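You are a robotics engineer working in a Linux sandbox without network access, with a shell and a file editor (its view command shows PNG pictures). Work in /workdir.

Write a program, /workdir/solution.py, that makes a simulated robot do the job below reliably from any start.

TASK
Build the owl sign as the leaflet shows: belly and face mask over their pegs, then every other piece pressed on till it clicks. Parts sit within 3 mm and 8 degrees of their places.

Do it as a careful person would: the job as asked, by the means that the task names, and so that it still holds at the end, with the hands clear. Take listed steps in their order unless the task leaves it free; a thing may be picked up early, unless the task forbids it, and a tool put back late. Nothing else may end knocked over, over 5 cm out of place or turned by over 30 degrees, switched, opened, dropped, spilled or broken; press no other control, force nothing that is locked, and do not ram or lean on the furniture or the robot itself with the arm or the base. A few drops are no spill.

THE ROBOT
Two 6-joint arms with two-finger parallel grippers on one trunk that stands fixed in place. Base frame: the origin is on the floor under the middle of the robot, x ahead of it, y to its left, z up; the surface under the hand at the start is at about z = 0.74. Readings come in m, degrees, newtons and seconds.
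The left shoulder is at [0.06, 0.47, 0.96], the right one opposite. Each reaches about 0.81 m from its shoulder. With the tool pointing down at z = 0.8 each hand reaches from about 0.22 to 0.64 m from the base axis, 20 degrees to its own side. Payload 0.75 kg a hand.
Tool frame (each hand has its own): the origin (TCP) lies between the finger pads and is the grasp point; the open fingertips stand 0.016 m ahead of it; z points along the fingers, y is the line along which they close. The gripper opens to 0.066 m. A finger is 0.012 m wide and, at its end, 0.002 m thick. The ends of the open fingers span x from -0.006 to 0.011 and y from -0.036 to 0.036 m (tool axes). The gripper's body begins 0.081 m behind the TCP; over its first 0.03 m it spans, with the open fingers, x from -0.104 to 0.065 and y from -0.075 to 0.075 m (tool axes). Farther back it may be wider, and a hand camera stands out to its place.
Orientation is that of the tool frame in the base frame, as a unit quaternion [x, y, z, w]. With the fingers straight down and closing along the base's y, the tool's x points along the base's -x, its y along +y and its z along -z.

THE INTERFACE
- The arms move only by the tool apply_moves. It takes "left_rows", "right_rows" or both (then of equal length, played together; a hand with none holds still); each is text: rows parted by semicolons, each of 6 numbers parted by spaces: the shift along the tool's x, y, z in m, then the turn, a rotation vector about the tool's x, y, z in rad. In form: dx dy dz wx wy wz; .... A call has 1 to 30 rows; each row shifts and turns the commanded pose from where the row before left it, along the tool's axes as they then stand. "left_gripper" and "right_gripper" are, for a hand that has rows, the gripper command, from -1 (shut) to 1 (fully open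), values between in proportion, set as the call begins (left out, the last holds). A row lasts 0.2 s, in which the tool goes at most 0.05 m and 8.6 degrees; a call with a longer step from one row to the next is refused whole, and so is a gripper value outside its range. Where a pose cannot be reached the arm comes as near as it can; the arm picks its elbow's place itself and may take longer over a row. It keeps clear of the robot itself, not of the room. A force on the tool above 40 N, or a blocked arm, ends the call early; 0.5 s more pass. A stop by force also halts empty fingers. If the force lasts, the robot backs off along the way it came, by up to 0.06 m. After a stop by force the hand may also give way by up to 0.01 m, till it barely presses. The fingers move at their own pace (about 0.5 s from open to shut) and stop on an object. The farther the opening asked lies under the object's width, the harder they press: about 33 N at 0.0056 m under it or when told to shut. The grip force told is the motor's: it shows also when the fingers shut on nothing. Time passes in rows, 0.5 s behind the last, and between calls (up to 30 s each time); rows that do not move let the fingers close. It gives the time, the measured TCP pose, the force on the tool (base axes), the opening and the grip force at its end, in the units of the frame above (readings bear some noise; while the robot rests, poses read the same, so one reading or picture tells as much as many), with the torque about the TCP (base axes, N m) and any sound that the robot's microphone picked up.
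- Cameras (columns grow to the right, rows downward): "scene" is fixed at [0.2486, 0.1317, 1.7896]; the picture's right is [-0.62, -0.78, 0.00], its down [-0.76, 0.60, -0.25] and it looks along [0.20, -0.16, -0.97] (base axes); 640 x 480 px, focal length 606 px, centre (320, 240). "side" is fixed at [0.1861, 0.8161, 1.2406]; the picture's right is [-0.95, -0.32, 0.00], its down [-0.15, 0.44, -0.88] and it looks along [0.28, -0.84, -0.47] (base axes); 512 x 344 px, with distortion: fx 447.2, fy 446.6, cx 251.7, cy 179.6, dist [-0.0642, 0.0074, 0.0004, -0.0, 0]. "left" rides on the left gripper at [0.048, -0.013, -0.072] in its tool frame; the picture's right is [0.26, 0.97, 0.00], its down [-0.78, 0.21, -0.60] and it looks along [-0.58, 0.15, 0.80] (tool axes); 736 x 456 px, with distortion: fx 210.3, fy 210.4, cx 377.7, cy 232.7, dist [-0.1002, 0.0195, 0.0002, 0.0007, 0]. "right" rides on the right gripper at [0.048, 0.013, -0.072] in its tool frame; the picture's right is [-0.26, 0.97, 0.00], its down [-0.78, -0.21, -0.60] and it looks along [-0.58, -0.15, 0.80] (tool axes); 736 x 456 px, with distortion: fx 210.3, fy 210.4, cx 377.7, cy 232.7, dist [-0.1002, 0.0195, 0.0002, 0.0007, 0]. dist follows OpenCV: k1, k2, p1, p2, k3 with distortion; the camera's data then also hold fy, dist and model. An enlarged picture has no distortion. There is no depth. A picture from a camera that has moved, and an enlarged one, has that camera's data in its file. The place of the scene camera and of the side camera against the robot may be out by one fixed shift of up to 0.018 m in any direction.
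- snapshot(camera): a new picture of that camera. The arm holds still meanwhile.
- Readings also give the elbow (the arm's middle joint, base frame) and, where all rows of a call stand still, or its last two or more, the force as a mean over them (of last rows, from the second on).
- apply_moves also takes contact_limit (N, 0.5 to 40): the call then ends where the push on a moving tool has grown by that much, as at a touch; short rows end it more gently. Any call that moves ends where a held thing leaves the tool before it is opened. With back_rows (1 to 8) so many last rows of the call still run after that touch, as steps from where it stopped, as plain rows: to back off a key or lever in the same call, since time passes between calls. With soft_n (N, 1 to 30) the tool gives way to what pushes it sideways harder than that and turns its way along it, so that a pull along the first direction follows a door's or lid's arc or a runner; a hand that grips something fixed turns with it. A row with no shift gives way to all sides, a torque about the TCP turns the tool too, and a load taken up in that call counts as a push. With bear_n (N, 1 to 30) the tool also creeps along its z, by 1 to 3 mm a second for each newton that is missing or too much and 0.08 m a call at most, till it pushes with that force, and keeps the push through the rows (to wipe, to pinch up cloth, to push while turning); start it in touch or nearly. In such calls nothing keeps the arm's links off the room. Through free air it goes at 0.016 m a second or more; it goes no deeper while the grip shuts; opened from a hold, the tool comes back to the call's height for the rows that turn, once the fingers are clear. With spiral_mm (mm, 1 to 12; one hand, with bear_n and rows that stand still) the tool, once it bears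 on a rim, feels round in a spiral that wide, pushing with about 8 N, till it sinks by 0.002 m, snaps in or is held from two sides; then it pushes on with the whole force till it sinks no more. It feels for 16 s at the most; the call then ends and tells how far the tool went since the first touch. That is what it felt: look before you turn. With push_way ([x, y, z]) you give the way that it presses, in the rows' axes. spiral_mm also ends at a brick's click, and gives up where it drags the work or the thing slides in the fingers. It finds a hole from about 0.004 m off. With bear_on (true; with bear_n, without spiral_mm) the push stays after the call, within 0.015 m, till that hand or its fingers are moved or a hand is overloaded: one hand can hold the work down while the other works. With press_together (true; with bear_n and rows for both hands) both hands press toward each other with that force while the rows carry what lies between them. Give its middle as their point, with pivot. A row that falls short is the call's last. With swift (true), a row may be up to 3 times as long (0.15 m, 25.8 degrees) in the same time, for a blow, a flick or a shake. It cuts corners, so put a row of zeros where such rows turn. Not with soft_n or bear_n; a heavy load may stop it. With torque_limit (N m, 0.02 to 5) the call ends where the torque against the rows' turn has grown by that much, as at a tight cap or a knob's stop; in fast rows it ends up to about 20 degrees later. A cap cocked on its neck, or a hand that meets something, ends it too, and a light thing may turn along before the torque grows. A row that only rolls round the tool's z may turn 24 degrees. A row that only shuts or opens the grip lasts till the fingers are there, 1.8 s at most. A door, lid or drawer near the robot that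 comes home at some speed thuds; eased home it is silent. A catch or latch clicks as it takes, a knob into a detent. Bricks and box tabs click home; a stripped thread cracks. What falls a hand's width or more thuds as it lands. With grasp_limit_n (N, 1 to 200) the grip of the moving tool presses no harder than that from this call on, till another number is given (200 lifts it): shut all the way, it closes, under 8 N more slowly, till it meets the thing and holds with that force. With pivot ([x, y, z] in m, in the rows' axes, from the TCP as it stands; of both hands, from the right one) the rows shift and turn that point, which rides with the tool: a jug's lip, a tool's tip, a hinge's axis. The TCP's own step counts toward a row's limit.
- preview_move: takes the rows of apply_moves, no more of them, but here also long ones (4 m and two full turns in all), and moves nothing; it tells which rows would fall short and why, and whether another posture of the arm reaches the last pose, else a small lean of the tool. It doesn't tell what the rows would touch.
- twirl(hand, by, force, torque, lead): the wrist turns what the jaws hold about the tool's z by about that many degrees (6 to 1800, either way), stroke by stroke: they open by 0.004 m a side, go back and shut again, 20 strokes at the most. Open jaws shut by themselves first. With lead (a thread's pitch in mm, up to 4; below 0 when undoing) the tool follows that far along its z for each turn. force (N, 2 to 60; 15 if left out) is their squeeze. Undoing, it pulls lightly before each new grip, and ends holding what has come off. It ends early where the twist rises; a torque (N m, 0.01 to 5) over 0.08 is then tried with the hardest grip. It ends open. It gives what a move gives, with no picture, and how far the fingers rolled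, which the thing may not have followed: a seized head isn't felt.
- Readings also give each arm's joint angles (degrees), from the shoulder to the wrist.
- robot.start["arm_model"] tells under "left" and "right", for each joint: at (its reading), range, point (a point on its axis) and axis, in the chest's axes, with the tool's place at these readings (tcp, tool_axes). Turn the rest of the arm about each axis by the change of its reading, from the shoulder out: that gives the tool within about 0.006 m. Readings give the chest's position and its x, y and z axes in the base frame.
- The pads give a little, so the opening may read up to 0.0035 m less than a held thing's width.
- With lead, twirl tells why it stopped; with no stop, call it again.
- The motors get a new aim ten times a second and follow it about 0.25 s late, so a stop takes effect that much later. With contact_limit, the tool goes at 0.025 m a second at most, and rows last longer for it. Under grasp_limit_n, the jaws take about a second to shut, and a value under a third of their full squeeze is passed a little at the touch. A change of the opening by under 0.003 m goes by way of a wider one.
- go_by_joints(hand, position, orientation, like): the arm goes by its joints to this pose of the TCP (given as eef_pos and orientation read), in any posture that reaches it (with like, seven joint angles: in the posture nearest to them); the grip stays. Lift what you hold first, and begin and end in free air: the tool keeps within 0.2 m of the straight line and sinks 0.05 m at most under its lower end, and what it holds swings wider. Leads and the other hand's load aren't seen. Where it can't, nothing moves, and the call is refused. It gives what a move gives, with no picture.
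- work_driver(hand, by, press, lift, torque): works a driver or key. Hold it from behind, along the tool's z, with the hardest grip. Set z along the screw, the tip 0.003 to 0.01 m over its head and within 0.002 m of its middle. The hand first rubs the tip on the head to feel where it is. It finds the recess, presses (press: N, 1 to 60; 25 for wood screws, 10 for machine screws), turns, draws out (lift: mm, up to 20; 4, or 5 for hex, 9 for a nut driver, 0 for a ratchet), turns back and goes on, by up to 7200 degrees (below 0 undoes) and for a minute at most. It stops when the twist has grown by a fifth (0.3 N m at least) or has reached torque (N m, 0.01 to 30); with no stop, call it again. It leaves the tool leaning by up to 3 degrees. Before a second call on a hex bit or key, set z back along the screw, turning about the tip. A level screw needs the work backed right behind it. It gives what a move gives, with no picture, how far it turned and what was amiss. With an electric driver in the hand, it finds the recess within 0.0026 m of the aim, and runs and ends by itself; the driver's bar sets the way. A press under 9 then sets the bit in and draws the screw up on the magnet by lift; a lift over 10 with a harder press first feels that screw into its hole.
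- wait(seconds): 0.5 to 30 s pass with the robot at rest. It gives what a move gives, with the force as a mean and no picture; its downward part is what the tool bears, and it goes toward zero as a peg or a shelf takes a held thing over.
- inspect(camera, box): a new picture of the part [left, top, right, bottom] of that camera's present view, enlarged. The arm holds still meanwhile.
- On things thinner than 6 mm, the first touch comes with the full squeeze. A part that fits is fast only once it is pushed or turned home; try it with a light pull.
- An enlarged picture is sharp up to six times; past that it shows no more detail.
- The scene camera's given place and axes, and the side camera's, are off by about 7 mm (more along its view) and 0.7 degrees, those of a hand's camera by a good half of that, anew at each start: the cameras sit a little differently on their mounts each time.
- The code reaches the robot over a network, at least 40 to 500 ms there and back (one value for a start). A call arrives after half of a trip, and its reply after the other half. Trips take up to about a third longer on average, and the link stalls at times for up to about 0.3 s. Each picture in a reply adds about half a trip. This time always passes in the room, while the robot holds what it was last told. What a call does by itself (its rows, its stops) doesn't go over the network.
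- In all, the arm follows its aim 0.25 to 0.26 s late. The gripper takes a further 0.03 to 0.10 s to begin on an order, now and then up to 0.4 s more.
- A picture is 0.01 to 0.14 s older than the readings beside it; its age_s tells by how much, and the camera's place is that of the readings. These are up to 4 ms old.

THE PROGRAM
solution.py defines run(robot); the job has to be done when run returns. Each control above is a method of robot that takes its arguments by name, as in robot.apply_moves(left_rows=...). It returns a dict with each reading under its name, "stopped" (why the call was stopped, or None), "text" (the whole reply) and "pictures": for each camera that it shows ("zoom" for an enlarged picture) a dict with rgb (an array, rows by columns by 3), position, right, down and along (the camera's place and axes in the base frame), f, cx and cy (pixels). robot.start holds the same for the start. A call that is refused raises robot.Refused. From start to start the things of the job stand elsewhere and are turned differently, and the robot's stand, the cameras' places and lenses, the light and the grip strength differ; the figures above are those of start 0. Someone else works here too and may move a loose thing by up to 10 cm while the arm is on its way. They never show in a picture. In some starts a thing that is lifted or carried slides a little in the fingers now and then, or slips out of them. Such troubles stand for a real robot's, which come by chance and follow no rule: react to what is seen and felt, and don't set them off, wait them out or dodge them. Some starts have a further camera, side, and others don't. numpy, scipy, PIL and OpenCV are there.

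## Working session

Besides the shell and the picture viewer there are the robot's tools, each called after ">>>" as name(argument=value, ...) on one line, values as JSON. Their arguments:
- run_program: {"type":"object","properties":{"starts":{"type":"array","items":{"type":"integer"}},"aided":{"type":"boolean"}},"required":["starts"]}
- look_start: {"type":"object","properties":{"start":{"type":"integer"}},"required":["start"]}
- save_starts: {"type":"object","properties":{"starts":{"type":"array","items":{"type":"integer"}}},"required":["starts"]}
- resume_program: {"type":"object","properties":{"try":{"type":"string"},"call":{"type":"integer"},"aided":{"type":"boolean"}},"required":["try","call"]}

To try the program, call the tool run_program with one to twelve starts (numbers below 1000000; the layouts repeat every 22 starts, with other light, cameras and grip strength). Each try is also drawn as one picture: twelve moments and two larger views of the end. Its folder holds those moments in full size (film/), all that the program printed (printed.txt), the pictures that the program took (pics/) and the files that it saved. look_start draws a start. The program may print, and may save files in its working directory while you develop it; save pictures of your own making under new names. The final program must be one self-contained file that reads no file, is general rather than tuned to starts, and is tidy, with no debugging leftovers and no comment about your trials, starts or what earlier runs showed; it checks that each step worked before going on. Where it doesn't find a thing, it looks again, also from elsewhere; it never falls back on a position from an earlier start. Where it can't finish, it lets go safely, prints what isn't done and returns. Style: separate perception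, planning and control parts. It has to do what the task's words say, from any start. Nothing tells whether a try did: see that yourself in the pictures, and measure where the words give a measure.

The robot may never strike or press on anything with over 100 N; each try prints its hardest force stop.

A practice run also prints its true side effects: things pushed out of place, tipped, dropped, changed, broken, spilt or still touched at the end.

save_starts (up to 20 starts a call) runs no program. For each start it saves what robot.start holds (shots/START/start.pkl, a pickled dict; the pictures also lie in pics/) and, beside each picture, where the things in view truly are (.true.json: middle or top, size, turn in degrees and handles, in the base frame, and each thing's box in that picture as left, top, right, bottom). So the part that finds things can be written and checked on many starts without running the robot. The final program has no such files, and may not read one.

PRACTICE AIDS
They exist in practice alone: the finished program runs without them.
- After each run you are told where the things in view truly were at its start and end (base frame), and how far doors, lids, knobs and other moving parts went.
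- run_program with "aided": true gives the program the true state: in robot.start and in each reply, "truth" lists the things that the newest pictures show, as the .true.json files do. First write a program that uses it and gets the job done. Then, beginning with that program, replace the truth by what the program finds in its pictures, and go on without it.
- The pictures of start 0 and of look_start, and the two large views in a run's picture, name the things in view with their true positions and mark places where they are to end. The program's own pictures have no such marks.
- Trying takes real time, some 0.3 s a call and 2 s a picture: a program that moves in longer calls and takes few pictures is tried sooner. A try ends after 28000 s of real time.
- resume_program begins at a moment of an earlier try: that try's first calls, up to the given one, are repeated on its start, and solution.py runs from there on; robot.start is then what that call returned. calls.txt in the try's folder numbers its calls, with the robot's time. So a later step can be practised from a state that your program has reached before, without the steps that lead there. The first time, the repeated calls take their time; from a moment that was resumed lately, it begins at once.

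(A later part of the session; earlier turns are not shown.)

```bash
cd /workdir && cat src/g_planner.py src/h_arm.py
```

```text
# ----------------------------------------------------------------------------
# Planning: grasps, places to put a piece down, pressing poses and paths
# ----------------------------------------------------------------------------

def skewed(grips, skews):
    """The grips, and the same turned to either side; closing fingers turn the piece back into line."""
    return grips + [(point, angle + side * skew, cost + 1 + (skew / 15) ** 2)
                    for point, angle, cost in grips for skew in skews for side in (-1, 1)]


# For each kind: where the fingertips may go in mm, the direction of closing in degrees, and a cost.
GRIPS = {
    BELLY: [((0, 0), angle, (angle / 14) ** 2) for angle in range(-24, 25, 8)],
    MASK: [((29 * side, 0), 90 + side * angle, max(0, abs(angle - 15) - 15) / 15)
           for side in (-1, 1) for angle in range(-15, 60, 8)],
    RIGHT_WING: skewed([((-0.5, y), 0, abs(y - 6) / 12) for y in (-8, -2, 6, 11)], (12, 24)),
    LEFT_WING: skewed([((0.5, y), 0, abs(y - 6) / 12) for y in (-8, -2, 6, 11)], (12, 24)),
    BEAK: [((-0.9 * side, 3.2), -25.6 * side, 0) for side in (-1, 1)] + [((0, 7.2), 0, 0.4), ((0, 0), 90, 1.0)],
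    EYE: [((0, 0), angle, 0) for angle in range(0, 180, 15)],
    MOON: [((9, -3.1), 161.1 + angle, (angle / 14) ** 2) for angle in range(-24, 25, 12)]
    + [((0, 0), 71.1 + angle, 0.3 + (angle / 18) ** 2) for angle in range(-24, 25, 8)],
    BRANCH: skewed([((x, 0), 90, (x / 55) ** 2) for x in (-62, -45, -30, -15, 0, 15, 30, 40)], (12, 24, 36)),
}
LEANS = np.radians(np.arange(-40, 51, 5))
FINGER_ROOM = 5 * MM
TRAVEL_ROOM = 20 * MM
LOOK_HEIGHT = 45 * MM
REGRASP_COST = 3.0


def tool_at(tip, axes):
    """The tool's pose with the middle of its fingertips at this point."""
    return make_pose(tip - axes @ TIP, axes)


class Grasps:
    """All ways to hold a kind of piece: the tool's pose in the piece's frame, the width to span and a cost."""

    def __init__(self, kind):
        depths = (8 * MM, 6.5 * MM) if kind is BELLY else (8 * MM,)
        grasps = [self.grasp(kind, *grip, heading, lean, depth)
                  for grip, heading, lean, depth in itertools.product(GRIPS[kind], (0, np.pi), LEANS, depths)]
        usable = [grasp for grasp in grasps if grasp[1] < FULL_OPENING - 8 * MM]
        self.poses, self.widths, self.costs = map(np.array, zip(*usable))

    @staticmethod
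    def grasp(kind, point, angle, cost, heading, lean, depth):
        """Leaning fingers grip near their tips' low corner, and their low edges cross the piece's rim behind it."""
        frame, axes = flat_pose(*np.multiply(point, MM), 0, np.radians(angle - 90)), tool_axes(heading, lean)
        downhill = np.copysign(1, lean) * axes[:, 0]
        tip = -downhill * min(abs(lean), 0.6) * 5 * MM
        tip[2] = TIP_HALF_WIDTH * abs(downhill[2]) - depth
        ring = apply(inverse(frame), kind.ring)
        along = (ring[:, 0] - tip[0]) * np.sign(downhill[0])
        gripped = ring[np.abs(along) < TIP_HALF_WIDTH, 1]
        passed = ring[(along > -TIP_HALF_WIDTH) & (along < TIP_HALF_WIDTH + 0.8 * depth * np.tan(abs(lean) + 0.3)), 1]
        tip[1] = (passed.max() + passed.min()) / 2
        cost += 0.5 * (lean / 0.5) ** 2 + (np.ptp(passed) - np.ptp(gripped)) / (3 * MM) + (8 * MM - depth) / (3 * MM)
        return frame @ tool_at(tip, axes), np.ptp(passed), cost


GRASPS = {kind: Grasps(kind) for kind in KINDS}


def opening_for(width):
    return np.minimum(width + 2 * FINGER_ROOM, FULL_OPENING)


def release_height(kind):
    """How far over its seat a piece may be let go."""
    return {BELLY: 4 * MM, MASK: 5 * MM}.get(kind, 2 * MM)


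class Pick:
    """A planned grasp: which arm, the tool's pose, the width it closes on, and the cost of the whole step."""

    def __init__(self, cost=np.inf, arm=None, pose=None, width=0.0):
        self.cost, self.arm, self.pose, self.width = cost, arm, pose, width


class Planner:
    """Chooses how to bring one piece to its place, given the table as it is."""

    def __init__(self, world, arms, piece, place):
        self.world, self.arms, self.piece, self.kind = world, arms, piece, piece.kind
        yaws = np.arange(24) * np.pi / 12 if self.kind is EYE else [0.0]
        self.places = np.array([place @ flat_pose(0, 0, 0, yaw) for yaw in yaws])
        self.relief = world.relief(without=piece)
        self.near, self.far = self.relief.widened(2 * MM), self.relief.widened(8 * MM)
        self.grasps = GRASPS[self.kind]

    def hand_cost(self, arm, poses):
        """The cost of the arm's posture and of the room left under the hand."""
        cost = arm.strain(poses)
        usable = np.isfinite(cost)
        hand = apply_each(poses[usable], HAND_POINTS)
        room = np.minimum(self.far.clearance(hand), self.world.leaflet_gap(hand) - 5 * MM)
        cost[usable] = (np.maximum(cost[usable], arm.strain(shifted(poses[usable], LOOK_HEIGHT * UP)))
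                        + np.where(room > 2 * MM, (np.maximum(0.02 - room, 0) / 0.01) ** 2, np.inf))
        return cost

    @staticmethod
    def sight_cost(arm, poses, normal):
        slant = angle_between(poses[..., :3, :3] @ (arm.mount[:3, 3] - TIP), normal)
        return (np.maximum(slant - 0.6, 0) / 0.5) ** 2 + 30 * np.maximum(slant - 1.2, 0)

    def placing_cost(self, arm, grasps, widths):
        """The cost of putting the piece on, for each of its equal places and each grasp."""
        poses = shifted((self.world.plaque @ self.places)[:, None] @ grasps, release_height(self.kind) * UP)
        cost = self.hand_cost(arm, poses) + 1.5 * self.sight_cost(arm, poses, UP)
        usable = np.isfinite(cost)
        fingers = apply_each(poses[usable], finger_points(np.broadcast_to(widths, cost.shape)[usable] + 3 * MM))
        dip, close = (np.maximum(-relief.clearance(fingers), 0) / MM for relief in (self.relief, self.near))
        cost[usable] += np.where(dip < 3, dip + 0.15 * close, np.inf)
        return cost

    def picking(self, arm):
        """For each grasp, the tool's best pose at the piece as it lies, and its cost."""
        grasps, normal = self.grasps, self.piece.pose[:3, 2]
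        fingers = finger_points(opening_for(grasps.widths))
        best_cost, best_poses = np.full(len(grasps.costs), np.inf), self.piece.pose @ grasps.poses
        for step in (0, -4 * MM, 4 * MM):
            poses = self.piece.pose @ grasps.poses
            rolls = np.cross(poses[:, :3, 1], normal) * np.arcsin(step / grasps.widths)[:, None]
            poses = shifted(turned_about(poses, rolls, apply_each(poses, TIP[None])[:, 0]), abs(step) / 2 * normal)
            rise = np.maximum(1.5 * MM - self.near.clearance(apply_each(poses, fingers)), 0)
            poses = shifted(poses, rise[:, None] * UP)
            cost = np.where(rise + abs(step) < 5.5 * MM, ((rise + abs(step)) / MM) ** 2 / 6, np.inf)
            cost += grasps.costs + self.hand_cost(arm, poses) + 0.3 * self.sight_cost(arm, poses, normal)
            better = cost < best_cost
            best_cost[better], best_poses[better] = cost[better], poses[better]
        for failed in self.world.failed_grasps[self.kind]:
            best_cost += 3 * np.exp(-(angle_between(grasps.poses[:, :3, 1], failed[:3, 1]) / 0.2) ** 2
                                    - (angle_between(grasps.poses[:, :3, 2], failed[:3, 2]) / 0.3) ** 2)
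        return best_poses, best_cost

    def onward_costs(self):
        return {arm: self.placing_cost(arm, self.grasps.poses, self.grasps.widths).min(0) for arm in self.arms}

    def rests(self):
        """Free, flat places for the piece to lie, and the cost of going on from each."""
        grid = np.stack(np.meshgrid(np.arange(0.27, 0.64, 0.03), np.arange(-0.42, 0.43, 0.04)), -1).reshape(-1, 2)
        spots = with_z(grid, self.relief.at(grid) + THICKNESS)
        spots = spots[spots[:, 2] < self.world.board[2, 3] + THICKNESS + MM]
        turns = np.array([flat_pose(0, 0, 0, yaw) @ make_pose(-self.kind.middle) for yaw in np.arange(12) * np.pi / 6])
        poses = np.concatenate([shifted(turns, spot) for spot in spots])
        ring = self.kind.ring[::3]
        around = np.vstack([ring + margin * unit(with_z(slope(self.kind.shape, ring[:, :2] / MM), 0.0))
                            for margin in (-8 * MM, 0, 8 * MM, 16 * MM, 24 * MM)])
        heights = self.relief.at(apply_each(poses, around)) - poses[:, None, 2, 3] + THICKNESS
        poses = poses[(heights.max(1) < MM) & (heights[:, :3 * len(ring)].min(1) > -MM)]
        cost = np.full(len(poses), 5 * REGRASP_COST)
        for arm, onward in self.onward_costs.items():
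            total = onward + self.grasps.costs
            for index in np.argsort(total)[:8]:
                cost = np.minimum(cost, total[index] + self.hand_cost(arm, poses @ self.grasps.poses[index]))
        return poses, cost + 2 * (norm(poses[:, :2, 3] - self.piece.pose[:2, 3])
                                  + norm(poses[:, :2, 3] - self.world.plaque[:2, 3]))

    def best_rest(self, arm, grasp):
        """The best place to lay the piece down when it is held like this, and the cost from there on."""
        poses, onward = self.rests
        cost = onward + self.hand_cost(arm, poses @ grasp)
        return (cost.min(), poses[np.argmin(cost)]) if len(cost) else (np.inf, None)

    def pick(self, favourite=None):
        """The best grasp, for bringing the piece straight to its place or by way of a rest."""
        options, best = [], Pick()
        for arm in self.arms:
            poses, cost = self.picking(arm)
            if favourite is not None:
                turning = angle_between(poses[:, :3, 0], favourite.pose[:3, 0])
                cost += np.minimum(2 * turning, 1.5) if arm is favourite.arm else 3
            options.append((arm, poses, cost))
            total = cost + self.onward_costs[arm]
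            index = np.argmin(total)
            if total[index] < best.cost:
                best = Pick(total[index], arm, poses[index], self.grasps.widths[index])
        for arm, poses, cost in options:
            for index in np.argsort(cost)[:10]:
                if cost[index] + REGRASP_COST < best.cost:
                    total = cost[index] + REGRASP_COST + self.best_rest(arm, self.grasps.poses[index])[0]
                    if total < best.cost:
                        best = Pick(total, arm, poses[index], self.grasps.widths[index])
        return best


def tools_at(point, leans):
    """Poses with the fingertips at the point, for all headings and these leans."""
    headings, leans = np.meshgrid(np.arange(24) * np.pi / 12, leans)
    return tool_at(point, tool_axes(headings.ravel(), leans.ravel()))


def calibration_poses(world, arm, count):
    """Poses that view the plaque with the wrist in very different postures."""
    poses = tools_at(world.plaque[:3, 3], np.radians(np.arange(-30, 31, 10)))
    poses = shifted(poses, -0.095 * poses[:, :3, 2])
    poses = np.concatenate([shifted(poses, step * unit(arm.chain.shoulder - poses[0, :3, 3]) * (1, 1, 0))
                            for step in (0, 0.04, 0.08)])
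    eyes = (poses @ arm.mount)[:, :3, 3] - world.plaque[:3, 3]
    cost = arm.strain(poses) + 3 * angle_between(eyes, UP) ** 2 + 20 * np.maximum(0.12 - eyes[:, 2], 0)
    cost += np.repeat([0, 0.4, 1.0], len(poses) // 3)
    cost[world.leaflet_gap(apply_each(poses, HAND_POINTS)) < 0.04] = np.inf
    wrists = arm.calibration.joints(poses)[:, 3:] * (1.5, 2.5, 1)
    chosen = [np.argmin(cost)]
    while len(chosen) < count:
        novelty = norm(wrists[:, None] - wrists[chosen]).min(1)
        chosen.append(np.argmin(cost - 3 * novelty))
    return poses[sorted(chosen, key=lambda index: abs(wrists[index, 2] - wrists[chosen[0], 2]))]


def upright_pose(world, arms, point):
    """The arm and pose that have the fingertips at this point, as upright as can be."""
    relief = world.relief().widened(8 * MM)
    poses = tools_at(point, LEANS)
    hand = apply_each(poses, HAND_POINTS)
    room = np.minimum(relief.clearance(hand), world.leaflet_gap(hand) - 0.01)
    cost = np.where(room > 5 * MM, (angle_between(poses[:, :3, 2], -UP) / 0.35) ** 2, 1000)
    costs = [cost + np.maximum(arm.strain(poses), arm.strain(shifted(poses, LOOK_HEIGHT * UP))) + arm.is_parked
             for arm in arms]
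    arm, index = np.unravel_index(np.argmin(costs), np.shape(costs))
    return (arms[arm], poses[index]) if np.min(costs) < 1000 else (None, None)


def travel_path(world, arm, goal):
    """Poses from the tool's to the goal that pass over everything, keeping a held piece as level as can be."""
    start, end, load = arm.joints, arm.calibration.joints(goal), arm.load
    count = 3 + int(np.abs(end - start).max() / np.radians(5))
    shares = np.linspace(0, 1, count)[:, None]
    sweep = arm.calibration.tool(start + shares * (end - start))
    points = np.vstack([finger_points(arm.opening), HAND_POINTS])
    righting = np.zeros((count, 3))
    if load is not None:
        points = np.vstack([points, apply(load.pose, load.kind.ring[::3] - THICKNESS * UP)])
        normals = (sweep @ load.pose)[:, :3, 2]
        righting = np.cross(normals, unit(normals[0] + shares * (normals[-1] - normals[0])))
    relief = world.relief().widened(0.018)
    inward, arch = unit((arm.chain.shoulder - sweep[:, :3, 3]) * (1, 1, 0)), np.sqrt(4 * shares * (1 - shares))
    options = []
    for levelling, pull, rise in itertools.product((1, 0.5, 0) if load else (0,), (0, 0.03, 0.07, 0.12), (0, 0.06)):
        poses = shifted(turned_about(sweep, levelling * righting, sweep[:, :3, 3]), arch * (pull * inward + rise * UP))
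        lift = maximum_filter1d(np.maximum(TRAVEL_ROOM - relief.clearance(apply_each(poses, points)), 0), 3)
        poses = shifted(poses, lift[:, None] * UP)
        gap = world.leaflet_gap(apply_each(poses, points))
        jump = np.abs(np.diff(arm.calibration.joints(poses), axis=0)).max()
        cost = (np.minimum(arm.strain(poses), 30).mean() + 10 * (pull + rise) + 300 * np.maximum(0.03 - gap, 0).mean()
                + 10 * (1 - levelling) * norm(righting).max() + 100 * (jump > 0.6))
        options.append((cost, poses))
    return [*min(options, key=lambda option: option[0])[1], goal]


# ----------------------------------------------------------------------------
# Control: one arm
# ----------------------------------------------------------------------------

class Setback(Exception):
    """A step did not go as planned; it can be tried again."""


class Arm:
    """Moves the tool to poses of the room, making up for false readings and for the joints' sag and friction."""

    # A joint rests at its aim plus SAG, less PLAY if it has been rising and plus PLAY if it has been falling.
    SAG = np.radians([0, 0.5, -0.2, 0, 0.3, 0])
    PLAY = np.radians([0.13, 0.7, 0.2, 0.12, 0.15, 0.12])
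    REVERSAL = np.radians([0.1, 0.4, 0.4, 0.3, 0.3, 0.3])
    WEIGHTS = np.array([1, 1, 0.6, 0.06, 0.06, 0.06])

    def __init__(self, robot, side):
        self.robot, self.side = robot, side
        self.chain = Chain(robot.start["arm_model"][side], robot.start["chest position"])
        self.camera = Camera(robot, side)
        self.read(robot.start)
        self.calibration = Calibration(self.chain,
                                       inverse(self.chain.forward(self.joints)) @ self.camera.lens.given_pose)
        self.aim, self.way, self.is_parked = self.joints, np.zeros(6), False
        self.load, self.clicks = None, 0

    def read(self, reply):
        axes = Rotation.from_quat(reply[f"{self.side}_orientation"]).as_matrix()
        self.joints = self.chain.joints(make_pose(reply[f"{self.side}_eef_pos"], axes))
        self.opening = reply[f"{self.side}_gripper_width"]
        self.force = np.array(reply[f"{self.side}_ft_force"])

    @property
    def pose(self):
        return self.calibration.tool(self.joints)

    @property
    def mount(self):
        return self.calibration.mount

    def strain(self, poses):
        return self.chain.strain(self.calibration.joints(poses))

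    def look(self, points):
        """An enlarged picture of these points, with the fingers blocked out."""
        pixels = self.camera.pixels(apply(inverse(self.pose @ self.mount), points))
        view = self.camera.enlarge(pixels.min(0), pixels.max(0))
        self.joints = self.chain.joints(view.given_pose @ inverse(self.calibration.given_mount))
        view.pose = self.pose @ self.mount
        fingers = [apply(self.pose, rings) for rings in finger_solids(self.opening)]
        view.blocked = view.cover(fingers, margin=2 + int(0.015 * view.focal[0]))
        return view

    def play(self, steps, opening=None, **options):
        """Send rows, each a change of pose in the tool's axes."""
        rows = ";".join(" ".join(f"{value:.6f}" for value in (*step[:3, 3], *turn_vector(step[:3, :3])))
                        for step in steps)
        if opening is not None:
            options[f"{self.side}_gripper"] = float(np.clip(2 * opening / FULL_OPENING - 1, -1, 1))
        try:
            reply = self.robot.apply_moves(**{f"{self.side}_rows": rows}, **options)
        except self.robot.Refused as refusal:
            raise Setback(f"a move of the {self.side} arm was refused: {refusal}")
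        self.read(reply)
        self.clicks += any(line.startswith("heard") and "snap" in line for line in reply["text"].splitlines())
        if reply["stopped"] or "out of reach" in reply["text"]:
            self.aim = self.joints
            raise Setback(f"the {self.side} arm did not get through: {reply['stopped'] or 'out of reach'}")

    def aim_for(self, joints):
        return joints - self.SAG + self.PLAY * self.way

    def drive(self, aims, opening=None, touching=False):
        """Command these joint angles, one a row. Only while touching does the aim run ahead of the arm."""
        commands = subdivided(self.chain.forward(np.array([self.aim, *aims])), 0.045, 0.14)
        steps = inverse(commands[:-1]) @ commands[1:]
        self.is_parked = False
        for first in range(0, len(steps), 30):
            self.play(steps[first:first + 30], opening)
        self.aim = aims[-1] if touching else self.aim_for(self.joints)

    def follow(self, poses, pace, opening=None):
        """Go through the poses, by at most pace a row, taking up each joint's play where it turns back."""
        path = self.calibration.joints(subdivided([self.pose, *poses], pace))
        path = np.vstack([path[:-1], path[-2] + np.outer((0.6, 0.9, 1), path[-1] - path[-2])])
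        aims = []
        for before, joints in zip(path, path[1:]):
            self.way = np.clip(self.way + (joints - before) / self.REVERSAL, -1, 1)
            aims.append(self.aim_for(joints))
        self.drive(aims, opening)

    def creep(self, pose, drop, touching=False):
        """A slow step down by drop at most, which takes out most of the sideways error. The shoulder never rises."""
        here = self.pose
        effects = np.array([difference(self.calibration.tool(self.joints + probe), here) / 1e-4
                            for probe in 1e-4 * np.eye(6)])
        wanted = 0.65 * difference(pose, here)
        wanted[2] = np.clip(pose[2, 3] - here[2, 3], -drop, 0)
        move = lsq_linear(np.vstack([(effects * self.WEIGHTS).T, 0.03 * np.eye(6)]),
                          np.r_[wanted * self.WEIGHTS, np.zeros(6)], (np.where(np.arange(6) == 1, 0, -1), 1), "bvls").x
        way, self.way = self.way, np.clip(self.way + move / self.REVERSAL, -1, 1)
        shares = np.linspace(0, 1, 3 + int(-wanted[2] / (3 * MM)))[1:]
        self.drive(self.aim + np.outer(shares, move + self.PLAY * (self.way - way)), touching=touching)

    def miss(self, pose):
        """How far the tool is to the side of the pose, counting its turn too."""
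        return norm(difference(self.pose, pose) * self.WEIGHTS * (1, 1, 0, 1, 1, 1))

    def height_over(self, pose):
        return self.pose[2, 3] - pose[2, 3]

    def approach(self, pose, tolerance, opening=None):
        """Come down to just over the pose, and in line with it."""
        self.follow([shifted(pose, 14 * MM * UP), shifted(pose, 7 * MM * UP)], 8 * MM, opening)
        for _ in range(8):
            if self.miss(pose) < tolerance and self.height_over(pose) < 4 * MM:
                return
            self.creep(pose, np.clip(self.height_over(pose) - 3 * MM, 1.5 * MM, 8 * MM))
        if self.miss(pose) > 2.5 * tolerance:
            raise Setback(f"the {self.side} arm does not settle")

    def lower(self, pose, step):
        """Step down to the pose, pressing only lightly on what is in the way. Returns the height left."""
        stalls = 0
        while self.height_over(pose) > MM and stalls < 3:
            before = self.height_over(pose)
            self.creep(pose, step, touching=True)
            stalls += 1 if before - self.height_over(pose) < 0.3 * min(step, before) else -0.5 * (stalls > 0)
        return self.height_over(pose)

    def relax(self):
        """Take off whatever push the arm has built up, leaving it where it is."""
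        self.way = np.zeros(6)
        self.drive(self.aim + np.outer((0.5, 1), self.aim_for(self.joints) - self.aim))

    def press(self, force):
        """Bear down ever harder till something clicks or the force is reached, then ease off."""
        clicks = self.clicks
        for _ in range(16):
            self.creep(shifted(self.pose, -0.01 * UP), 3 * MM, touching=True)
            if self.clicks > clicks or self.force[2] > force:
                break
        self.relax()

    def rise(self, height):
        self.follow([shifted(self.pose, height * UP)], 6 * MM)

    def open(self, opening):
        self.play([np.eye(4)] * 3, opening, grasp_limit_n=200)

    def close(self):
        """Shut gently, so that the piece can settle between the fingers, and then firmly."""
        self.play([np.eye(4)] * 6, 0.0, grasp_limit_n=6)
        self.play([np.eye(4)] * 3, 0.0, grasp_limit_n=200)
```

```bash
cd /workdir && cat src/i_task.py
```

```text
# ----------------------------------------------------------------------------
# Control: going places and looking at things
# ----------------------------------------------------------------------------

PLAQUE_TOP = 0.759
COMPASS = np.array([(1, 0, 0), (0, 1, 0), (-1, 0, 0), (0, -1, 0)], float)


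class Scout:
    """Takes the arms and their cameras about, and keeps what is known of the table up to date."""

    def __init__(self, robot):
        self.arms = [Arm(robot, side) for side in ("left", "right")]
        self.scene = Camera(robot, "scene")
        self.scene_pose = None
        self.world = None

    def park(self, arm):
        if not arm.is_parked:
            goal = make_pose((0.25, np.copysign(0.53, arm.chain.shoulder[1]), 1.02), tool_axes(0.0, 0.0))
            arm.follow(travel_path(self.world, arm, goal) if self.world else [goal], 0.04, FULL_OPENING)
            arm.is_parked = True

    def travel(self, arm, goal, opening=None):
        if arm is None:
            raise Setback("no arm reaches there")
        for other in self.arms:
            if other is not arm:
                self.park(other)
        arm.follow(travel_path(self.world, arm, goal), 0.02 if arm.load else 0.03, opening)

    def overview(self):
        """The scene camera's view of the table with the arms out of the way; the plaque is found in it."""
        for arm in self.arms:
            self.park(arm)
        corners = np.array([(x, y, PLAQUE_TOP) for x in (0.2, 0.8) for y in (-0.52, 0.52)])
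        view = self.scene.mosaic(apply(inverse(self.scene.lens.given_pose), corners), 2.2)
        if self.world:
            view.pose = self.scene_pose
            fit = refine_plaque(view, self.world.plaque, self.world.mounted(), 2 * MM)
            if fit.support < 0.6:
                fit = find_plaque(view, PLAQUE_TOP)
        else:
            fit = find_plaque(view, PLAQUE_TOP)
        if fit.support < 0.4:
            raise Setback("the plaque is not to be seen")
        level = flat_pose(*view.on_level(view.project(fit.pose[:3, 3]), PLAQUE_TOP), yaw_of(fit.pose))
        if self.world:
            self.world.plaque = level if tilt_of(fit.pose) < 0.03 else fit.pose
        else:
            self.scene_pose = view.pose = level @ inverse(fit.pose) @ view.pose
            board = find_board(view, PLAQUE_TOP - THICKNESS)
            self.world = World(level, board, find_leaflet(view, board[2, 3] - BOARD_THICKNESS))
        return view

    def note_pieces(self, kinds, view, on_plaque):
        z = PLAQUE_TOP + (10 if on_plaque else -3) * MM
        for _, kind, pose in find_pieces(kinds, view, z, lambda point: self.world.may_hold_piece(point, on_plaque)):
            self.world.note(kind, pose, view.eye)

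    def survey(self):
        """Find the plaque and the pieces that are not on it yet."""
        view = self.overview()
        self.world.loose = []
        for on_plaque in (False, True):
            self.note_pieces(self.world.missing(), view, on_plaque)

    def search(self, kind):
        """Look over the table with the hand cameras till a piece of this kind is seen."""
        for x, y in ((0.5, 0.05), (0.3, 0.12), (0.55, 0.3), (0.32, 0.4), (0.3, -0.12), (0.55, -0.3), (0.32, -0.4)):
            point = np.array([x, y, self.world.table])
            arm, pose = upright_pose(self.world, self.arms, point + 0.13 * UP)
            self.travel(arm, pose, FULL_OPENING)
            self.note_pieces([kind], arm.look(point + 0.2 * COMPASS), True)
            if any(piece.kind is kind for piece in self.world.loose):
                return
        raise Setback(f"the {kind.name} is nowhere to be seen")

    def locate(self, kind, place):
        """The loose piece of this kind that is nearest to the place."""
        self.survey()
        if not any(piece.kind is kind for piece in self.world.loose):
            self.search(kind)
        return min((piece for piece in self.world.loose if piece.kind is kind),
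                   key=lambda piece: norm(piece.middle - (self.world.plaque @ place)[:3, 3]))

    def see_plaque(self, arm, doubt):
        """The plaque's pose by the hand's camera, which looks farther afield if the plaque has been moved."""
        world = self.world
        carried = [arm.load.kind.solid(arm.pose @ arm.load.pose)] if arm.load else []
        for is_lost in (False, True):
            view = arm.look(apply(world.plaque, PLAQUE_LAYERS[0][1] * (2.2 if is_lost else 1.1)))
            view.blocked = view.cover(carried, margin=6)
            guess = find_plaque(view, PLAQUE_TOP).pose if is_lost else world.plaque
            fit = refine_plaque(view, guess, world.mounted(guess), doubt)
            if fit.support > 0.6 and fit.count > 80:
                return fit.pose
        raise Setback("the plaque is not where it was")

    def calibrate(self, arm):
        """Learn the arm's errors from views of the plaque, which has to lie still meanwhile."""
        arm.calibration.forget()
        plaque, misfit = self.world.plaque, 0.0
        for rank, pose in enumerate(calibration_poses(self.world, arm, 5)):
            self.travel(arm, pose)
            seen = self.see_plaque(arm, (12 if rank == 0 else 7) * MM)
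            misfit = arm.calibration.learn(arm.joints, inverse(arm.pose @ arm.mount) @ seen, plaque)
        self.overview()
        if misfit > 6 or norm(difference(self.world.plaque, plaque)[:2]) > 2 * MM:
            arm.calibration.forget()
            raise Setback("the views of the plaque disagree")

    def see_piece(self, arm, piece):
        """Correct the piece's pose by the hand's camera, which looks farther afield if the piece is not there."""
        kind, solids = piece.kind, self.world.standing(piece)
        view = arm.look(piece.middle + (kind.radius + 0.015) * COMPASS)
        score, pose = refine_piece(kind, [view], piece.pose, solids, 5 * MM)
        if score < 0.75:
            view = arm.look(piece.middle + (kind.radius + 0.05) * COMPASS)
            for _, _, guess in find_pieces([kind], view, piece.middle[2],
                                           lambda point: self.world.may_hold_piece(point, True, piece)):
                score, pose = max((score, pose), refine_piece(kind, [view], guess, solids, 3 * MM),
                                  key=lambda option: option[0])
        if score < 0.55:
            raise Setback(f"the {kind.name} is not where it was")
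        piece.pose = pose

    def see_load(self, arm):
        """Correct the pose of the piece in the hand."""
        kind = arm.load.kind
        if arm.opening < 6 * MM:
            raise Setback(f"the {kind.name} is not in the hand")
        around = kind.middle + (kind.ring - kind.middle) * (1 + 0.008 / kind.radius)
        view = arm.look(apply(arm.pose @ arm.load.pose, around))
        fit = refine_load(kind, view, arm.pose @ arm.load.pose, arm.pose)
        if fit.support < 0.45:
            raise Setback(f"the {kind.name} sits oddly in the hand")
        arm.load.pose = inverse(arm.pose) @ fit.pose


# ----------------------------------------------------------------------------
# The job
# ----------------------------------------------------------------------------

ATTEMPTS = 6
PRESS_FORCE = 22.0


class Builder(Scout):
    """Works through the leaflet's steps."""

    def __init__(self, robot):
        super().__init__(robot)
        self.way_back = None

    @property
    def clicks(self):
        return sum(arm.clicks for arm in self.arms)

    def size_up(self, piece, place):
        """Plan a grasp from a close look at the piece, taken from over that grasp."""
        pick = Planner(self.world, self.arms, piece, place).pick()
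        for _ in range(4):
            arm, pose = (pick.arm, pick.pose) if pick.arm else upright_pose(self.world, self.arms, piece.middle)
            self.travel(arm, arm and shifted(pose, LOOK_HEIGHT * UP), FULL_OPENING)
            self.see_piece(arm, piece)
            pick = Planner(self.world, self.arms, piece, place).pick(Pick(0, arm, pose))
            if pick.arm is None:
                raise Setback(f"no grasp of the {piece.kind.name} is within reach")
            if pick.arm is arm and arm.miss(pick.pose) < 0.02:
                return pick
        raise Setback(f"the views of the {piece.kind.name} disagree")

    def take(self, piece, pick):
        arm, closing = pick.arm, pick.pose[:3, 1]
        back = unit(UP - closing[2] * closing)
        failures = self.world.failed_grasps[piece.kind]
        failures.append(inverse(piece.pose) @ pick.pose)
        arm.approach(shifted(pick.pose, 10 * MM * back), 1.5 * MM, opening_for(pick.width))
        arm.lower(shifted(pick.pose, 5 * MM * back), 7 * MM)
        if arm.lower(pick.pose, 4 * MM) > 3.5 * MM:
            raise Setback(f"the fingers do not get down beside the {piece.kind.name}")
        arm.close()
        self.world.loose.remove(piece)
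        arm.load, self.way_back = Piece(piece.kind, inverse(arm.pose) @ piece.pose), arm.pose
        arm.rise(30 * MM)
        self.see_load(arm)
        failures.pop()

    def lay_down(self, arm, pose):
        """Bring the tool to this pose, where the load lies on something, and let go."""
        self.travel(arm, shifted(pose, 0.02 * UP))
        arm.follow([shifted(pose, 7 * MM * UP)], 5 * MM)
        arm.lower(pose, 4 * MM)
        return self.let_go(arm, 2 * FINGER_ROOM)

    def let_go(self, arm, room):
        piece = Piece(arm.load.kind, arm.pose @ arm.load.pose)
        self.world.loose.append(piece)
        arm.load = None
        arm.relax()
        arm.open(arm.opening + room)
        arm.rise(LOOK_HEIGHT)
        return piece

    def placing(self, arm, place):
        """The planner for the held piece, and what each of its equal places costs with the grip as it is."""
        planner = Planner(self.world, self.arms, Piece(arm.load.kind, arm.pose @ arm.load.pose), place)
        return planner, planner.placing_cost(arm, inverse(arm.load.pose)[None], arm.opening)[:, 0]

    def fetch(self, piece, place):
        """Get the piece into a hand in such a way that it can be put in its place. Returns that arm."""
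        for _ in range(5):
            pick = self.size_up(piece, place)
            self.take(piece, pick)
            arm, grasp = pick.arm, inverse(pick.arm.load.pose)
            planner, costs = self.placing(arm, place)
            if costs.min() < 2 * REGRASP_COST:
                return arm
            onward, rest = planner.best_rest(arm, grasp)
            if costs.min() < onward + REGRASP_COST:
                return arm
            piece = self.lay_down(arm, rest @ grasp if np.isfinite(onward) else self.way_back)
        raise Setback(f"no way of holding the {piece.kind.name} reaches its place")

    def hover(self, arm, place):
        """Hold the load just over its pegs. Returns the tool's pose at which it would be seated."""
        pegs = PEG_LENGTH + THICKNESS * (arm.load.kind is MASK)
        for _ in range(4):
            planner, costs = self.placing(arm, place)
            if not np.isfinite(costs.min()):
                raise Setback(f"the {arm.load.kind.name} cannot be put on as it is held")
            seat = lambda: self.world.plaque @ planner.places[np.argmin(costs)] @ inverse(arm.load.pose)
            self.travel(arm, shifted(seat(), (pegs + 0.025) * UP))
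            self.see_load(arm)
            self.world.plaque = self.see_plaque(arm, 4 * MM)
            if arm.miss(seat()) < 0.015:
                arm.approach(shifted(seat(), (pegs + MM) * UP), MM)
                return seat()
        raise Setback("the hand does not get over the pegs")

    def put_on(self, arm, place):
        """Lower the load over its pegs, press it if it is to click, and let go. Returns the piece."""
        kind = arm.load.kind
        for _ in range(4):
            if arm.lower(shifted(self.hover(arm, place), release_height(kind) * UP), 2.5 * MM) < 2.5 * MM:
                if kind.clicks:
                    with contextlib.suppress(Setback):
                        arm.press(PRESS_FORCE)
                return self.let_go(arm, 5 * MM)
            arm.relax()
            arm.rise(0.025)
        raise Setback(f"the {kind.name} does not go over its pegs")

    def offset(self, arm, piece, place):
        self.world.plaque = self.see_plaque(arm, 4 * MM)
        self.see_piece(arm, piece)
        return self.world.offset(piece, place)

    def seat(self, piece, place, arm=None):
        """Whether the piece is all the way on. If it is only partly down its pegs, the fingertips press on it."""
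        kind, clicks = piece.kind, self.clicks
        if arm is None:
            arm, pose = upright_pose(self.world, self.arms, piece.middle)
            self.travel(arm, arm and shifted(pose, LOOK_HEIGHT * UP), FULL_OPENING)
        for socket in kind.sockets:
            aside, height = self.offset(arm, piece, place)
            if aside > 4 * MM or (height < 2 * MM and not kind.clicks):
                return aside <= 4 * MM
            point = apply(piece.pose, (0.6 * socket + 0.4 * kind.middle) * (1, 1, 0))
            arm, pose = upright_pose(self.world, self.arms, point)
            self.travel(arm, arm and shifted(pose, 0.025 * UP), 0.0)
            arm.approach(shifted(pose, 5 * MM * UP), 1.5 * MM)
            arm.press(PRESS_FORCE if kind.clicks else 8.0)
            arm.rise(LOOK_HEIGHT)
            arm.open(FULL_OPENING)
            if self.clicks > clicks:
                return True
        aside, height = self.offset(arm, piece, place)
        return aside < 2.5 * MM and height < (1 if kind.clicks else 2) * MM

    def mount(self, kind, place):
        """One attempt at one of the leaflet's steps."""
        piece = self.locate(kind, place)
        if self.world.offset(piece, place)[0] < 8 * MM and self.seat(piece, place):
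            return
        arm, clicks = self.fetch(piece, place), self.clicks
        piece = self.put_on(arm, place)
        if self.clicks == clicks and not self.seat(piece, place, arm):
            raise Setback(f"the {kind.name} is not seated")

    def recover(self):
        """Put back what a hand still holds, and get the hands off the table."""
        for arm in self.arms:
            if arm.is_parked:
                continue
            with contextlib.suppress(Setback):
                arm.relax()
                if arm.load and arm.opening > 6 * MM:
                    arm.rise(0.02)
                    self.lay_down(arm, self.way_back)
            with contextlib.suppress(Setback):
                if arm.load and arm.opening > 6 * MM:
                    arm.lower(shifted(arm.pose, -0.08 * UP), 4 * MM)
                    self.let_go(arm, 2 * FINGER_ROOM)
                arm.load = None
                arm.open(arm.opening + 5 * MM)
                arm.rise(0.03)

    def persist(self, action, *arguments):
        """Try something till it works. Returns whether it did."""
        for _ in range(ATTEMPTS):
            try:
                action(*arguments)
                return True
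            except Setback as setback:
                print(f"Setback: {setback}.")
                self.recover()
        return False

    def build(self):
        """Returns the steps that are not done."""
        if not (self.persist(self.overview) and all(self.persist(self.calibrate, arm) for arm in self.arms)):
            return STEPS
        for number, step in enumerate(STEPS):
            if not self.persist(self.mount, *step):
                return STEPS[number:]
            self.world.done.append(step)
        return []


def run(robot):
    builder = Builder(robot)
    left_over = builder.build()
    for arm in builder.arms:
        builder.persist(builder.park, arm)
    print("Not done: " + ", ".join(kind.name for kind, _ in left_over) + "." if left_over else "The owl sign is built.")
```

```bash
cd /workdir && cat dev/debug.py dev/lib.py dev/build.sh dev/sum.sh dev/t11.py dev/t13.py dev/t17.py dev/mont.py
```

```text
# ---- dev hooks -------------------------------------------------------------
import pickle, sys, time, os
np.set_printoptions(precision=1, suppress=True, linewidth=200)
LOGF = open('out.txt', 'w'); DUMP = []; NOW = {'t': 0, 'n': 0, 'truth': None}
def L(*a): LOGF.write(f"{NOW['n']:4d} {NOW['t']:6.1f} " + ' '.join(str(x) for x in a) + '\n'); LOGF.flush()
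def dd(a, b):
    d = difference(a, b); return np.r_[d[:3] * 1e3, np.degrees(d[3:])]
def callers(skip=2, n=3):
    f = sys._getframe(skip); names = []
    while f and len(names) < n:
        if not f.f_code.co_name.startswith(('<', 'w_')): names.append(f.f_code.co_name)
        f = f.f_back
    return '<'.join(names)
class Spy:
    def __init__(s, robot): s.__dict__['r'] = robot
    def __getattr__(s, name):
        f = getattr(s.r, name)
        if not callable(f) or name == 'Refused': return f
        def w_call(**k):
            r = f(**k); NOW['n'] += 1; NOW['t'] = r.get('time', NOW['t']); NOW['truth'] = r.get('truth', NOW['truth'])
            extra = [l for l in r['text'].split('\n') if not l.startswith(('left_', 'right_', 'time', 'chest')) and 'joints allow' not in l]
            if name == 'apply_moves' and extra: L('  TEXT', extra, r['stopped'])
            return r
        return w_call
def wrap(owner, name):
    def deco(g):
        old = getattr(owner, name) if owner else globals()[name]
        def w_new(*a, **k): return g(old, *a, **k)
        if owner: setattr(owner, name, w_new)
        else: globals()[name] = w_new
    return deco
@wrap(Arm, 'follow')
def w_follow(old, arm, poses, *a, **k):
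    try: return old(arm, poses, *a, **k)
    finally: L(' mv', arm.side[0], callers(), 'p', arm.pose[:3, 3] * 1e3, 'err', dd(arm.pose, poses[-1]), 'F', arm.force, f'w {arm.opening*1e3:.1f}')
@wrap(Arm, 'creep')
def w_creep(old, arm, pose, *a, **k):
    try: return old(arm, pose, *a, **k)
    finally: L(' cr', arm.side[0], callers(n=2), 'err', dd(arm.pose, pose) if 'press' not in callers() else arm.pose[:3, 3] * 1e3, 'F', arm.force, f'w {arm.opening*1e3:.1f}')
@wrap(Arm, 'close')
def w_close(old, arm):
    p = arm.pose
    try: return old(arm)
    finally: L(' close', arm.side[0], 'moved', dd(arm.pose, p), 'F', arm.force, f'w {arm.opening*1e3:.1f}')
@wrap(Arm, 'open')
def w_open(old, arm, *a):
    p = arm.pose
    try: return old(arm, *a)
    finally: L(' open', arm.side[0], 'moved', dd(arm.pose, p), 'F', arm.force, f'w {arm.opening*1e3:.1f}')
@wrap(Arm, 'relax')
def w_relax(old, arm):
    p = arm.pose
    try: return old(arm)
    finally: L(' relax', arm.side[0], 'moved', dd(arm.pose, p), 'F', arm.force)
@wrap(Arm, 'lower')
def w_lower(old, arm, *a):
    r = old(arm, *a); L('lower', callers(n=1), f'left {r*1e3:.1f}'); return r
@wrap(World, 'offset')
def w_offset(old, w, piece, place):
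    r = old(w, piece, place)
    if r[0] < .02: L('offset', piece.kind.name, np.array(r) * 1e3, dd(inverse(w.plaque) @ piece.pose, place))
    return r
@wrap(Builder, 'mount')
def w_mount(old, b, kind, place):
    L('=== STEP', kind.name)
    try: old(b, kind, place); L('=== DONE', kind.name)
    except Setback as e: L('=== SETBACK', kind.name, e); raise
def overlay(tag, view, model, pose, solids=(), guess=None):
    im = view.rgb.astype(np.uint8)[:, :, ::-1].copy(); blocked = view.cover(solids)
    cv2.drawContours(im, cv2.findContours(blocked, cv2.RETR_LIST, cv2.CHAIN_APPROX_NONE)[0], -1, (255, 255, 0), 1)
    e = Edges(view, blocked, model, pose, .001)
    if len(e.index):
        for p, a, b, s in zip(view.project(apply(pose, e.points)), e.misses(pose), e.strength, e.scale):
            cv2.circle(im, tuple(np.rint(p * 16).astype(int).tolist()), 20, (0, 255, 0) if abs(a) < max(1, .00025 * s) and b > .3 else (0, 0, 255), -1, cv2.LINE_AA, 4)
    cv2.putText(im, f"{NOW['n']} {tag}", (4, 18), 0, .6, (255, 0, 255), 2)
    name = f"o{NOW['n']:04d}_{tag.split()[0]}"
    cv2.imwrite(name + '.jpg', im, [cv2.IMWRITE_JPEG_QUALITY, 80])
    d = dict(view.__dict__); d['rgb'] = cv2.imencode('.jpg', view.rgb.astype(np.uint8), [cv2.IMWRITE_JPEG_QUALITY, 97, cv2.IMWRITE_JPEG_SAMPLING_FACTOR, cv2.IMWRITE_JPEG_SAMPLING_FACTOR_444])[1]; d['blocked'] = cv2.imencode('.png', view.blocked)[1]
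    DUMP.append(dict(n=NOW['n'], tag=tag, view=d, pose=pose, guess=guess, solids=[np.float32(s) for s in solids], truth=NOW['truth']))
@wrap(None, 'refine_plaque')
def w_rp(old, view, guess, solids, doubt):
    t = time.process_time(); f = old(view, guess, solids, doubt); move = f.pose @ inverse(guess)
    L('plaque', callers(), f'sup {f.support:.2f} n {f.count} e {f.error:.2f}', 'moved', dd(f.pose, guess), f'{time.process_time()-t:.1f}s')
    overlay('plaque', view, PLAQUE, f.pose, [apply(move, s) for s in solids], guess); return f
@wrap(None, 'refine_piece')
def w_rq(old, kind, views, guess, solids, reach):
    t = time.process_time(); m, p = old(kind, views, guess, solids, reach)
    L('piece', kind.name, callers(), f'merit {m:.2f}', 'moved', dd(p, guess), 'at', p[:3, 3] * 1e3, f'tilt {np.degrees(tilt_of(p)):.1f} {time.process_time()-t:.1f}s')
    overlay('piece ' + kind.name, views[-1], kind.model, p, solids, guess); return m, p
@wrap(Calibration, 'learn')
def w_learn(old, c, *a):
    r = old(c, *a); L('learn', f'{r:.1f}', np.degrees(c.errors[:6]), c.errors[6:12] * 1e3, np.degrees(c.errors[12:])); return r
@wrap(Planner, 'pick')
def w_pick(old, p, *a):
    t = time.process_time(); b = old(p, *a)
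    L('pick', p.kind.name, f'cost {b.cost:.1f}', *((b.arm.side, 'q', np.degrees(b.arm.calibration.joints(b.pose)).round(), 'tip', apply(inverse(p.piece.pose) @ b.pose, TIP) * 1e3, f'lean {np.degrees(np.arcsin(-b.pose[2,0])):.0f} w {b.width*1e3:.1f}') if b.arm else ()), f'{time.process_time()-t:.1f}s'); return b
@wrap(None, 'refine_load')
def w_load(old, kind, view, guess, tool):
    t = time.process_time(); f = old(kind, view, guess, tool)
    L('load', kind.name, f'sup {f.support:.2f} n {f.count} e {f.error:.2f}', 'moved', dd(f.pose, guess), f'tilt {np.degrees(tilt_of(f.pose)):.1f}', 'tip', apply(inverse(f.pose) @ tool, TIP) * 1e3, f'{time.process_time()-t:.1f}s')
    overlay('load ' + kind.name, view, kind.model, f.pose, guess=guess); return f
@wrap(Scout, 'survey')
def w_survey(old, b, *a, **k):
    r = old(b, *a, **k); w = b.world
    L('survey', 'plaque', w.plaque[:3, 3] * 1e3, f'{np.degrees(yaw_of(w.plaque)):.1f}', *[f'{p.kind.name} {p.middle*1e3} t{np.degrees(tilt_of(p.pose)):.0f};' for p in w.loose]); return r
_run = run
def run(robot):
    try: _run(Spy(robot))
    except BaseException:
        import traceback; L(traceback.format_exc()); print('CRASH', traceback.format_exc()[-200:])
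    finally: pickle.dump(DUMP, open('dump.pkl', 'wb'))
import sys,glob,pickle,time,json
for f in sorted(glob.glob('/workdir/src/*.py')): exec(compile(open(f).read(),f,'exec'))
np.set_printoptions(precision=2,suppress=True,linewidth=200)
sys.path.insert(0,'/workdir/dev')
from mont import mont
def draw(view,m,pose,blocked=None,reach=.001,im=None):
    if im is None: im=view.rgb.astype(np.uint8)[:,:,::-1].copy()
    e=Edges(view,view.blocked if blocked is None else blocked,m,pose,reach)
    if not len(e.index): return im
    r=e.misses(pose); px=view.project(apply(pose,e.points))
    for p,a,b,s in zip(px,r,e.strength,e.scale):
        cv2.circle(im,tuple(np.rint(p*16).astype(int).tolist()),20,(0,255,0) if abs(a)<max(1,.00025*s) and b>.3 else (0,0,255),-1,cv2.LINE_AA,4)
    return im
def rpose(r,h): return make_pose(r[h+'_eef_pos'],Rotation.from_quat(r[h+'_orientation']).as_matrix())
def dd(a,b):
    d=difference(a,b); return np.r_[d[:3]*1e3,np.degrees(d[3:])]
def to_view(d):
    v=View.__new__(View); v.__dict__.update(d); v.rgb=v.rgb.astype(np.float32); return v
def load_mosaic(f):
    d,t=pickle.load(open(f,'rb')); return to_view(d),t
def load_dump(d):
    D=pickle.load(open(f'/workdir/runs/{d}/dump.pkl','rb'))
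    for e in D:
        v=dict(e['view']); v['rgb']=cv2.imdecode(v['rgb'],1); v['blocked']=cv2.imdecode(v['blocked'],0); e['view']=to_view(v); e['run']=d
        e['kind']=next((k for k in KINDS if e['tag'].endswith(k.name)),None)
    return D
#!/bin/bash
# build.sh [extra files...] : solution.py = src + extras
cd /workdir; cat src/*.py "$@" > solution.py; python3 -c "import ast;ast.parse(open('solution.py').read())" && wc -l solution.py
#!/bin/bash
# sum.sh RUN : steps, setbacks, sounds
for d in runs/$1_start*; do echo "## $d"; grep -E "SETBACK|TEXT|DONE|offset|Traceback" $d/out.txt | sed -E "s/ +/ /g; s/TEXT \['heard: snap'\] None/SNAP/; s/=== //" | awk '{ $2=""; printf "%s; ", $0}' | sed -E 's/ +/ /g' | cut -c1-${2:-1500}; echo; done
exec(open('/workdir/dev/lib.py').read())
ims=[]
for f in sorted(glob.glob('runs/011*/mosaic.pkl')):
    v,T=load_mosaic(f); t0=time.time()
    tp=[t for t in T if 'plaque' in t['name']][0]; P=flat_pose(*tp['centre'][:2],.759,np.radians(tp['yaw']))
    fp=find_plaque(v,.759); print(f[14:17],end='')
    v.pose=flat_pose(*P[:3,3],yaw_of(fp.pose))@inverse(fp.pose)@v.pose
    B=find_board(v,.749); tb=[t for t in json.load(open(f'shots/{int(f[14:17])%22}/pics/000_scene.true.json'))['things'] if 'board' in t['name']][0]; ('board',dd(B,flat_pose(*tb['centre'][:2],.749,np.radians(tb['yaw']+90)))[[0,1,5]])
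    Lf=find_leaflet(v,.74); t0=time.time()
    ok=lambda p:BASE(apply(inverse(P),p)[:2]/MM)>0 and LEAFLET(apply(inverse(Lf),p)[:2]/MM)>0
    R=find_pieces(KINDS,v,.756,ok); s=''
    for m,k,p in R:
        c=apply(p,np.r_[(k.ring.min(0)+k.ring.max(0))[:2]/2,-.005])
        t=min([t for t in T if k.name in t['name']],key=lambda t:norm(c-t['centre']))
        e=(c-t['centre'])*1e3; dy=np.degrees(wrapped(yaw_of(p)-np.radians(t['yaw'])))*(k is not EYE); ti=np.degrees(tilt_of(p))
        bad=norm(e[:2])>9 or abs(dy)>6 or abs(ti-t['tilt'])>12 or m<.7
        s+=f"{k.name[:6]} {m:.2f}"+(f" **{e.round()} yaw{dy:.0f} tilt{ti:.0f}/{t['tilt']} " if bad else '')+'; '
    print('   ',len(R),s)
exec(open('/workdir/dev/lib.py').read())
class FakeArm:
    def __init__(s,S,h):
        s.side=h; s.chain=Chain(S['arm_model'][h],S['chest position']); s.mount=inverse(rpose(S,h))@View(S['pictures'][h]).given_pose; s.strain=lambda P:s.chain.strain(s.chain.joints(P))
def truth_world(n):
    T={}
    for cam in ('scene','side','left','right'):
        for t in json.load(open(f'/workdir/shots/{n}/pics/000_{cam}.true.json'))['things']: T[(t['name'],tuple(t['centre']))]=t
    T=list(T.values()); g=lambda s:[t for t in T if s in t['name']]
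    p,b=g('plaque')[0],g('board')[0]; lf=g('leaflet')
    W=World(flat_pose(*p['centre'][:2],.759,np.radians(p['yaw'])),flat_pose(*b['centre'][:2],.749,np.radians(b['yaw']+90)),flat_pose(lf[0]['centre'][0]-.085,lf[0]['centre'][1],.74,0) if lf else flat_pose(b['centre'][0]+.23,0,.74))
    for k in KINDS:
        for t in g(k.name):
            c=np.array(t['centre']); loc=apply(inverse(W.board),c); out=np.array([np.sign(loc[0]),0,0]) if abs(loc[0])-.135>abs(loc[1])-.34 else np.array([0,np.sign(loc[1]),0])
            R=turn(np.cross(UP,W.board[:3,:3]@out)*np.radians(t['tilt'] if t['tilt']<80 else 0))@turn(UP*np.radians(t['yaw']))
            W.loose.append(Piece(k,make_pose(c-R@np.r_[(k.ring.min(0)+k.ring.max(0))[:2]/2,-.005],R)))
    return W
if __name__=='__main__':
  for n in (map(int,sys.argv[1:]) if len(sys.argv)>1 else range(22)):
    S=pickle.load(open(f'shots/{n}/start.pkl','rb')); arms=[FakeArm(S,h) for h in('left','right')]; W=truth_world(n); s=''; t0=time.time()
    for k,place in STEPS:
        c=[p for p in W.loose if p.kind is k]
        if not c: continue
        P=Planner(W,arms,c[0],place); b=P.pick()
        if b.arm is None: s+=f"**{k.name[:6]} NONE pick{min(P.picking(a)[1].min() for a in arms):.0f} place{min(v.min() for v in P.onward_costs.values()):.0f}** "
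        else:
            G=inverse(c[0].pose)@b.pose; direct=P.placing_cost(b.arm,G[None],np.array([b.width])).min()
            s+=f"{k.name[:3]}:{b.arm.side[0]}{b.cost:.0f}{'' if direct<b.cost else 'R'}({np.degrees(np.arcsin(-G[2,0])):.0f}{',%.0f'%np.degrees(np.arctan2(G[1,1],G[0,1])%np.pi) if b.cost>9 else ''}) "
        W.loose.remove(c[0]); W.done.append((k,place))
    print(n,s,f'{time.time()-t0:.1f}s')
exec(open('/workdir/dev/lib.py').read())
# old dumps: rebuild the foreground from the calls is not possible, so only the band and parts are tested here
D=[e for s in (2,7,8,13) for e in load_dump(f'021_start{s}')]
for e in D: e['view'].foreground=[]
for e in D:
    if e['tag']=='plaque' and len(e['solids'])>15:
        done=STEPS[:len(e['solids'])-14]; t=time.time(); f=refine_plaque(e['view'],e['guess'],done,4*MM)
        print(e['run'],e['n'],len(done),f'{f.support:.2f} {f.count} {f.error:.2f}',dd(f.pose,e['pose']),f'{time.time()-t:.1f}')
import cv2,sys,numpy as np
def mont(files,out,cols=3,size=None):
    ims=[cv2.imread(f) if isinstance(f,str) else f for f in files]
    if size is None: size=(max(i.shape[1] for i in ims),max(i.shape[0] for i in ims))
    res=[]
    for i in ims:
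        s=min(size[0]/i.shape[1],size[1]/i.shape[0])
        if s!=1: i=cv2.resize(i,None,fx=s,fy=s,interpolation=cv2.INTER_AREA if s<1 else cv2.INTER_CUBIC)
        c=np.zeros((size[1],size[0],3),np.uint8); c[:i.shape[0],:i.shape[1]]=i[:size[1],:size[0]]; res.append(c)
    while len(res)%cols: res.append(np.zeros_like(res[0]))
    cv2.imwrite(out,np.vstack([np.hstack(res[k:k+cols]) for k in range(0,len(res),cols)]))
if __name__=='__main__':
    a=sys.argv
    size=None
    if 'x' in a[3] and a[3].replace('x','').isdigit(): size=tuple(map(int,a.pop(3).split('x')))
    mont(a[3:],a[1],int(a[2]),size)
```

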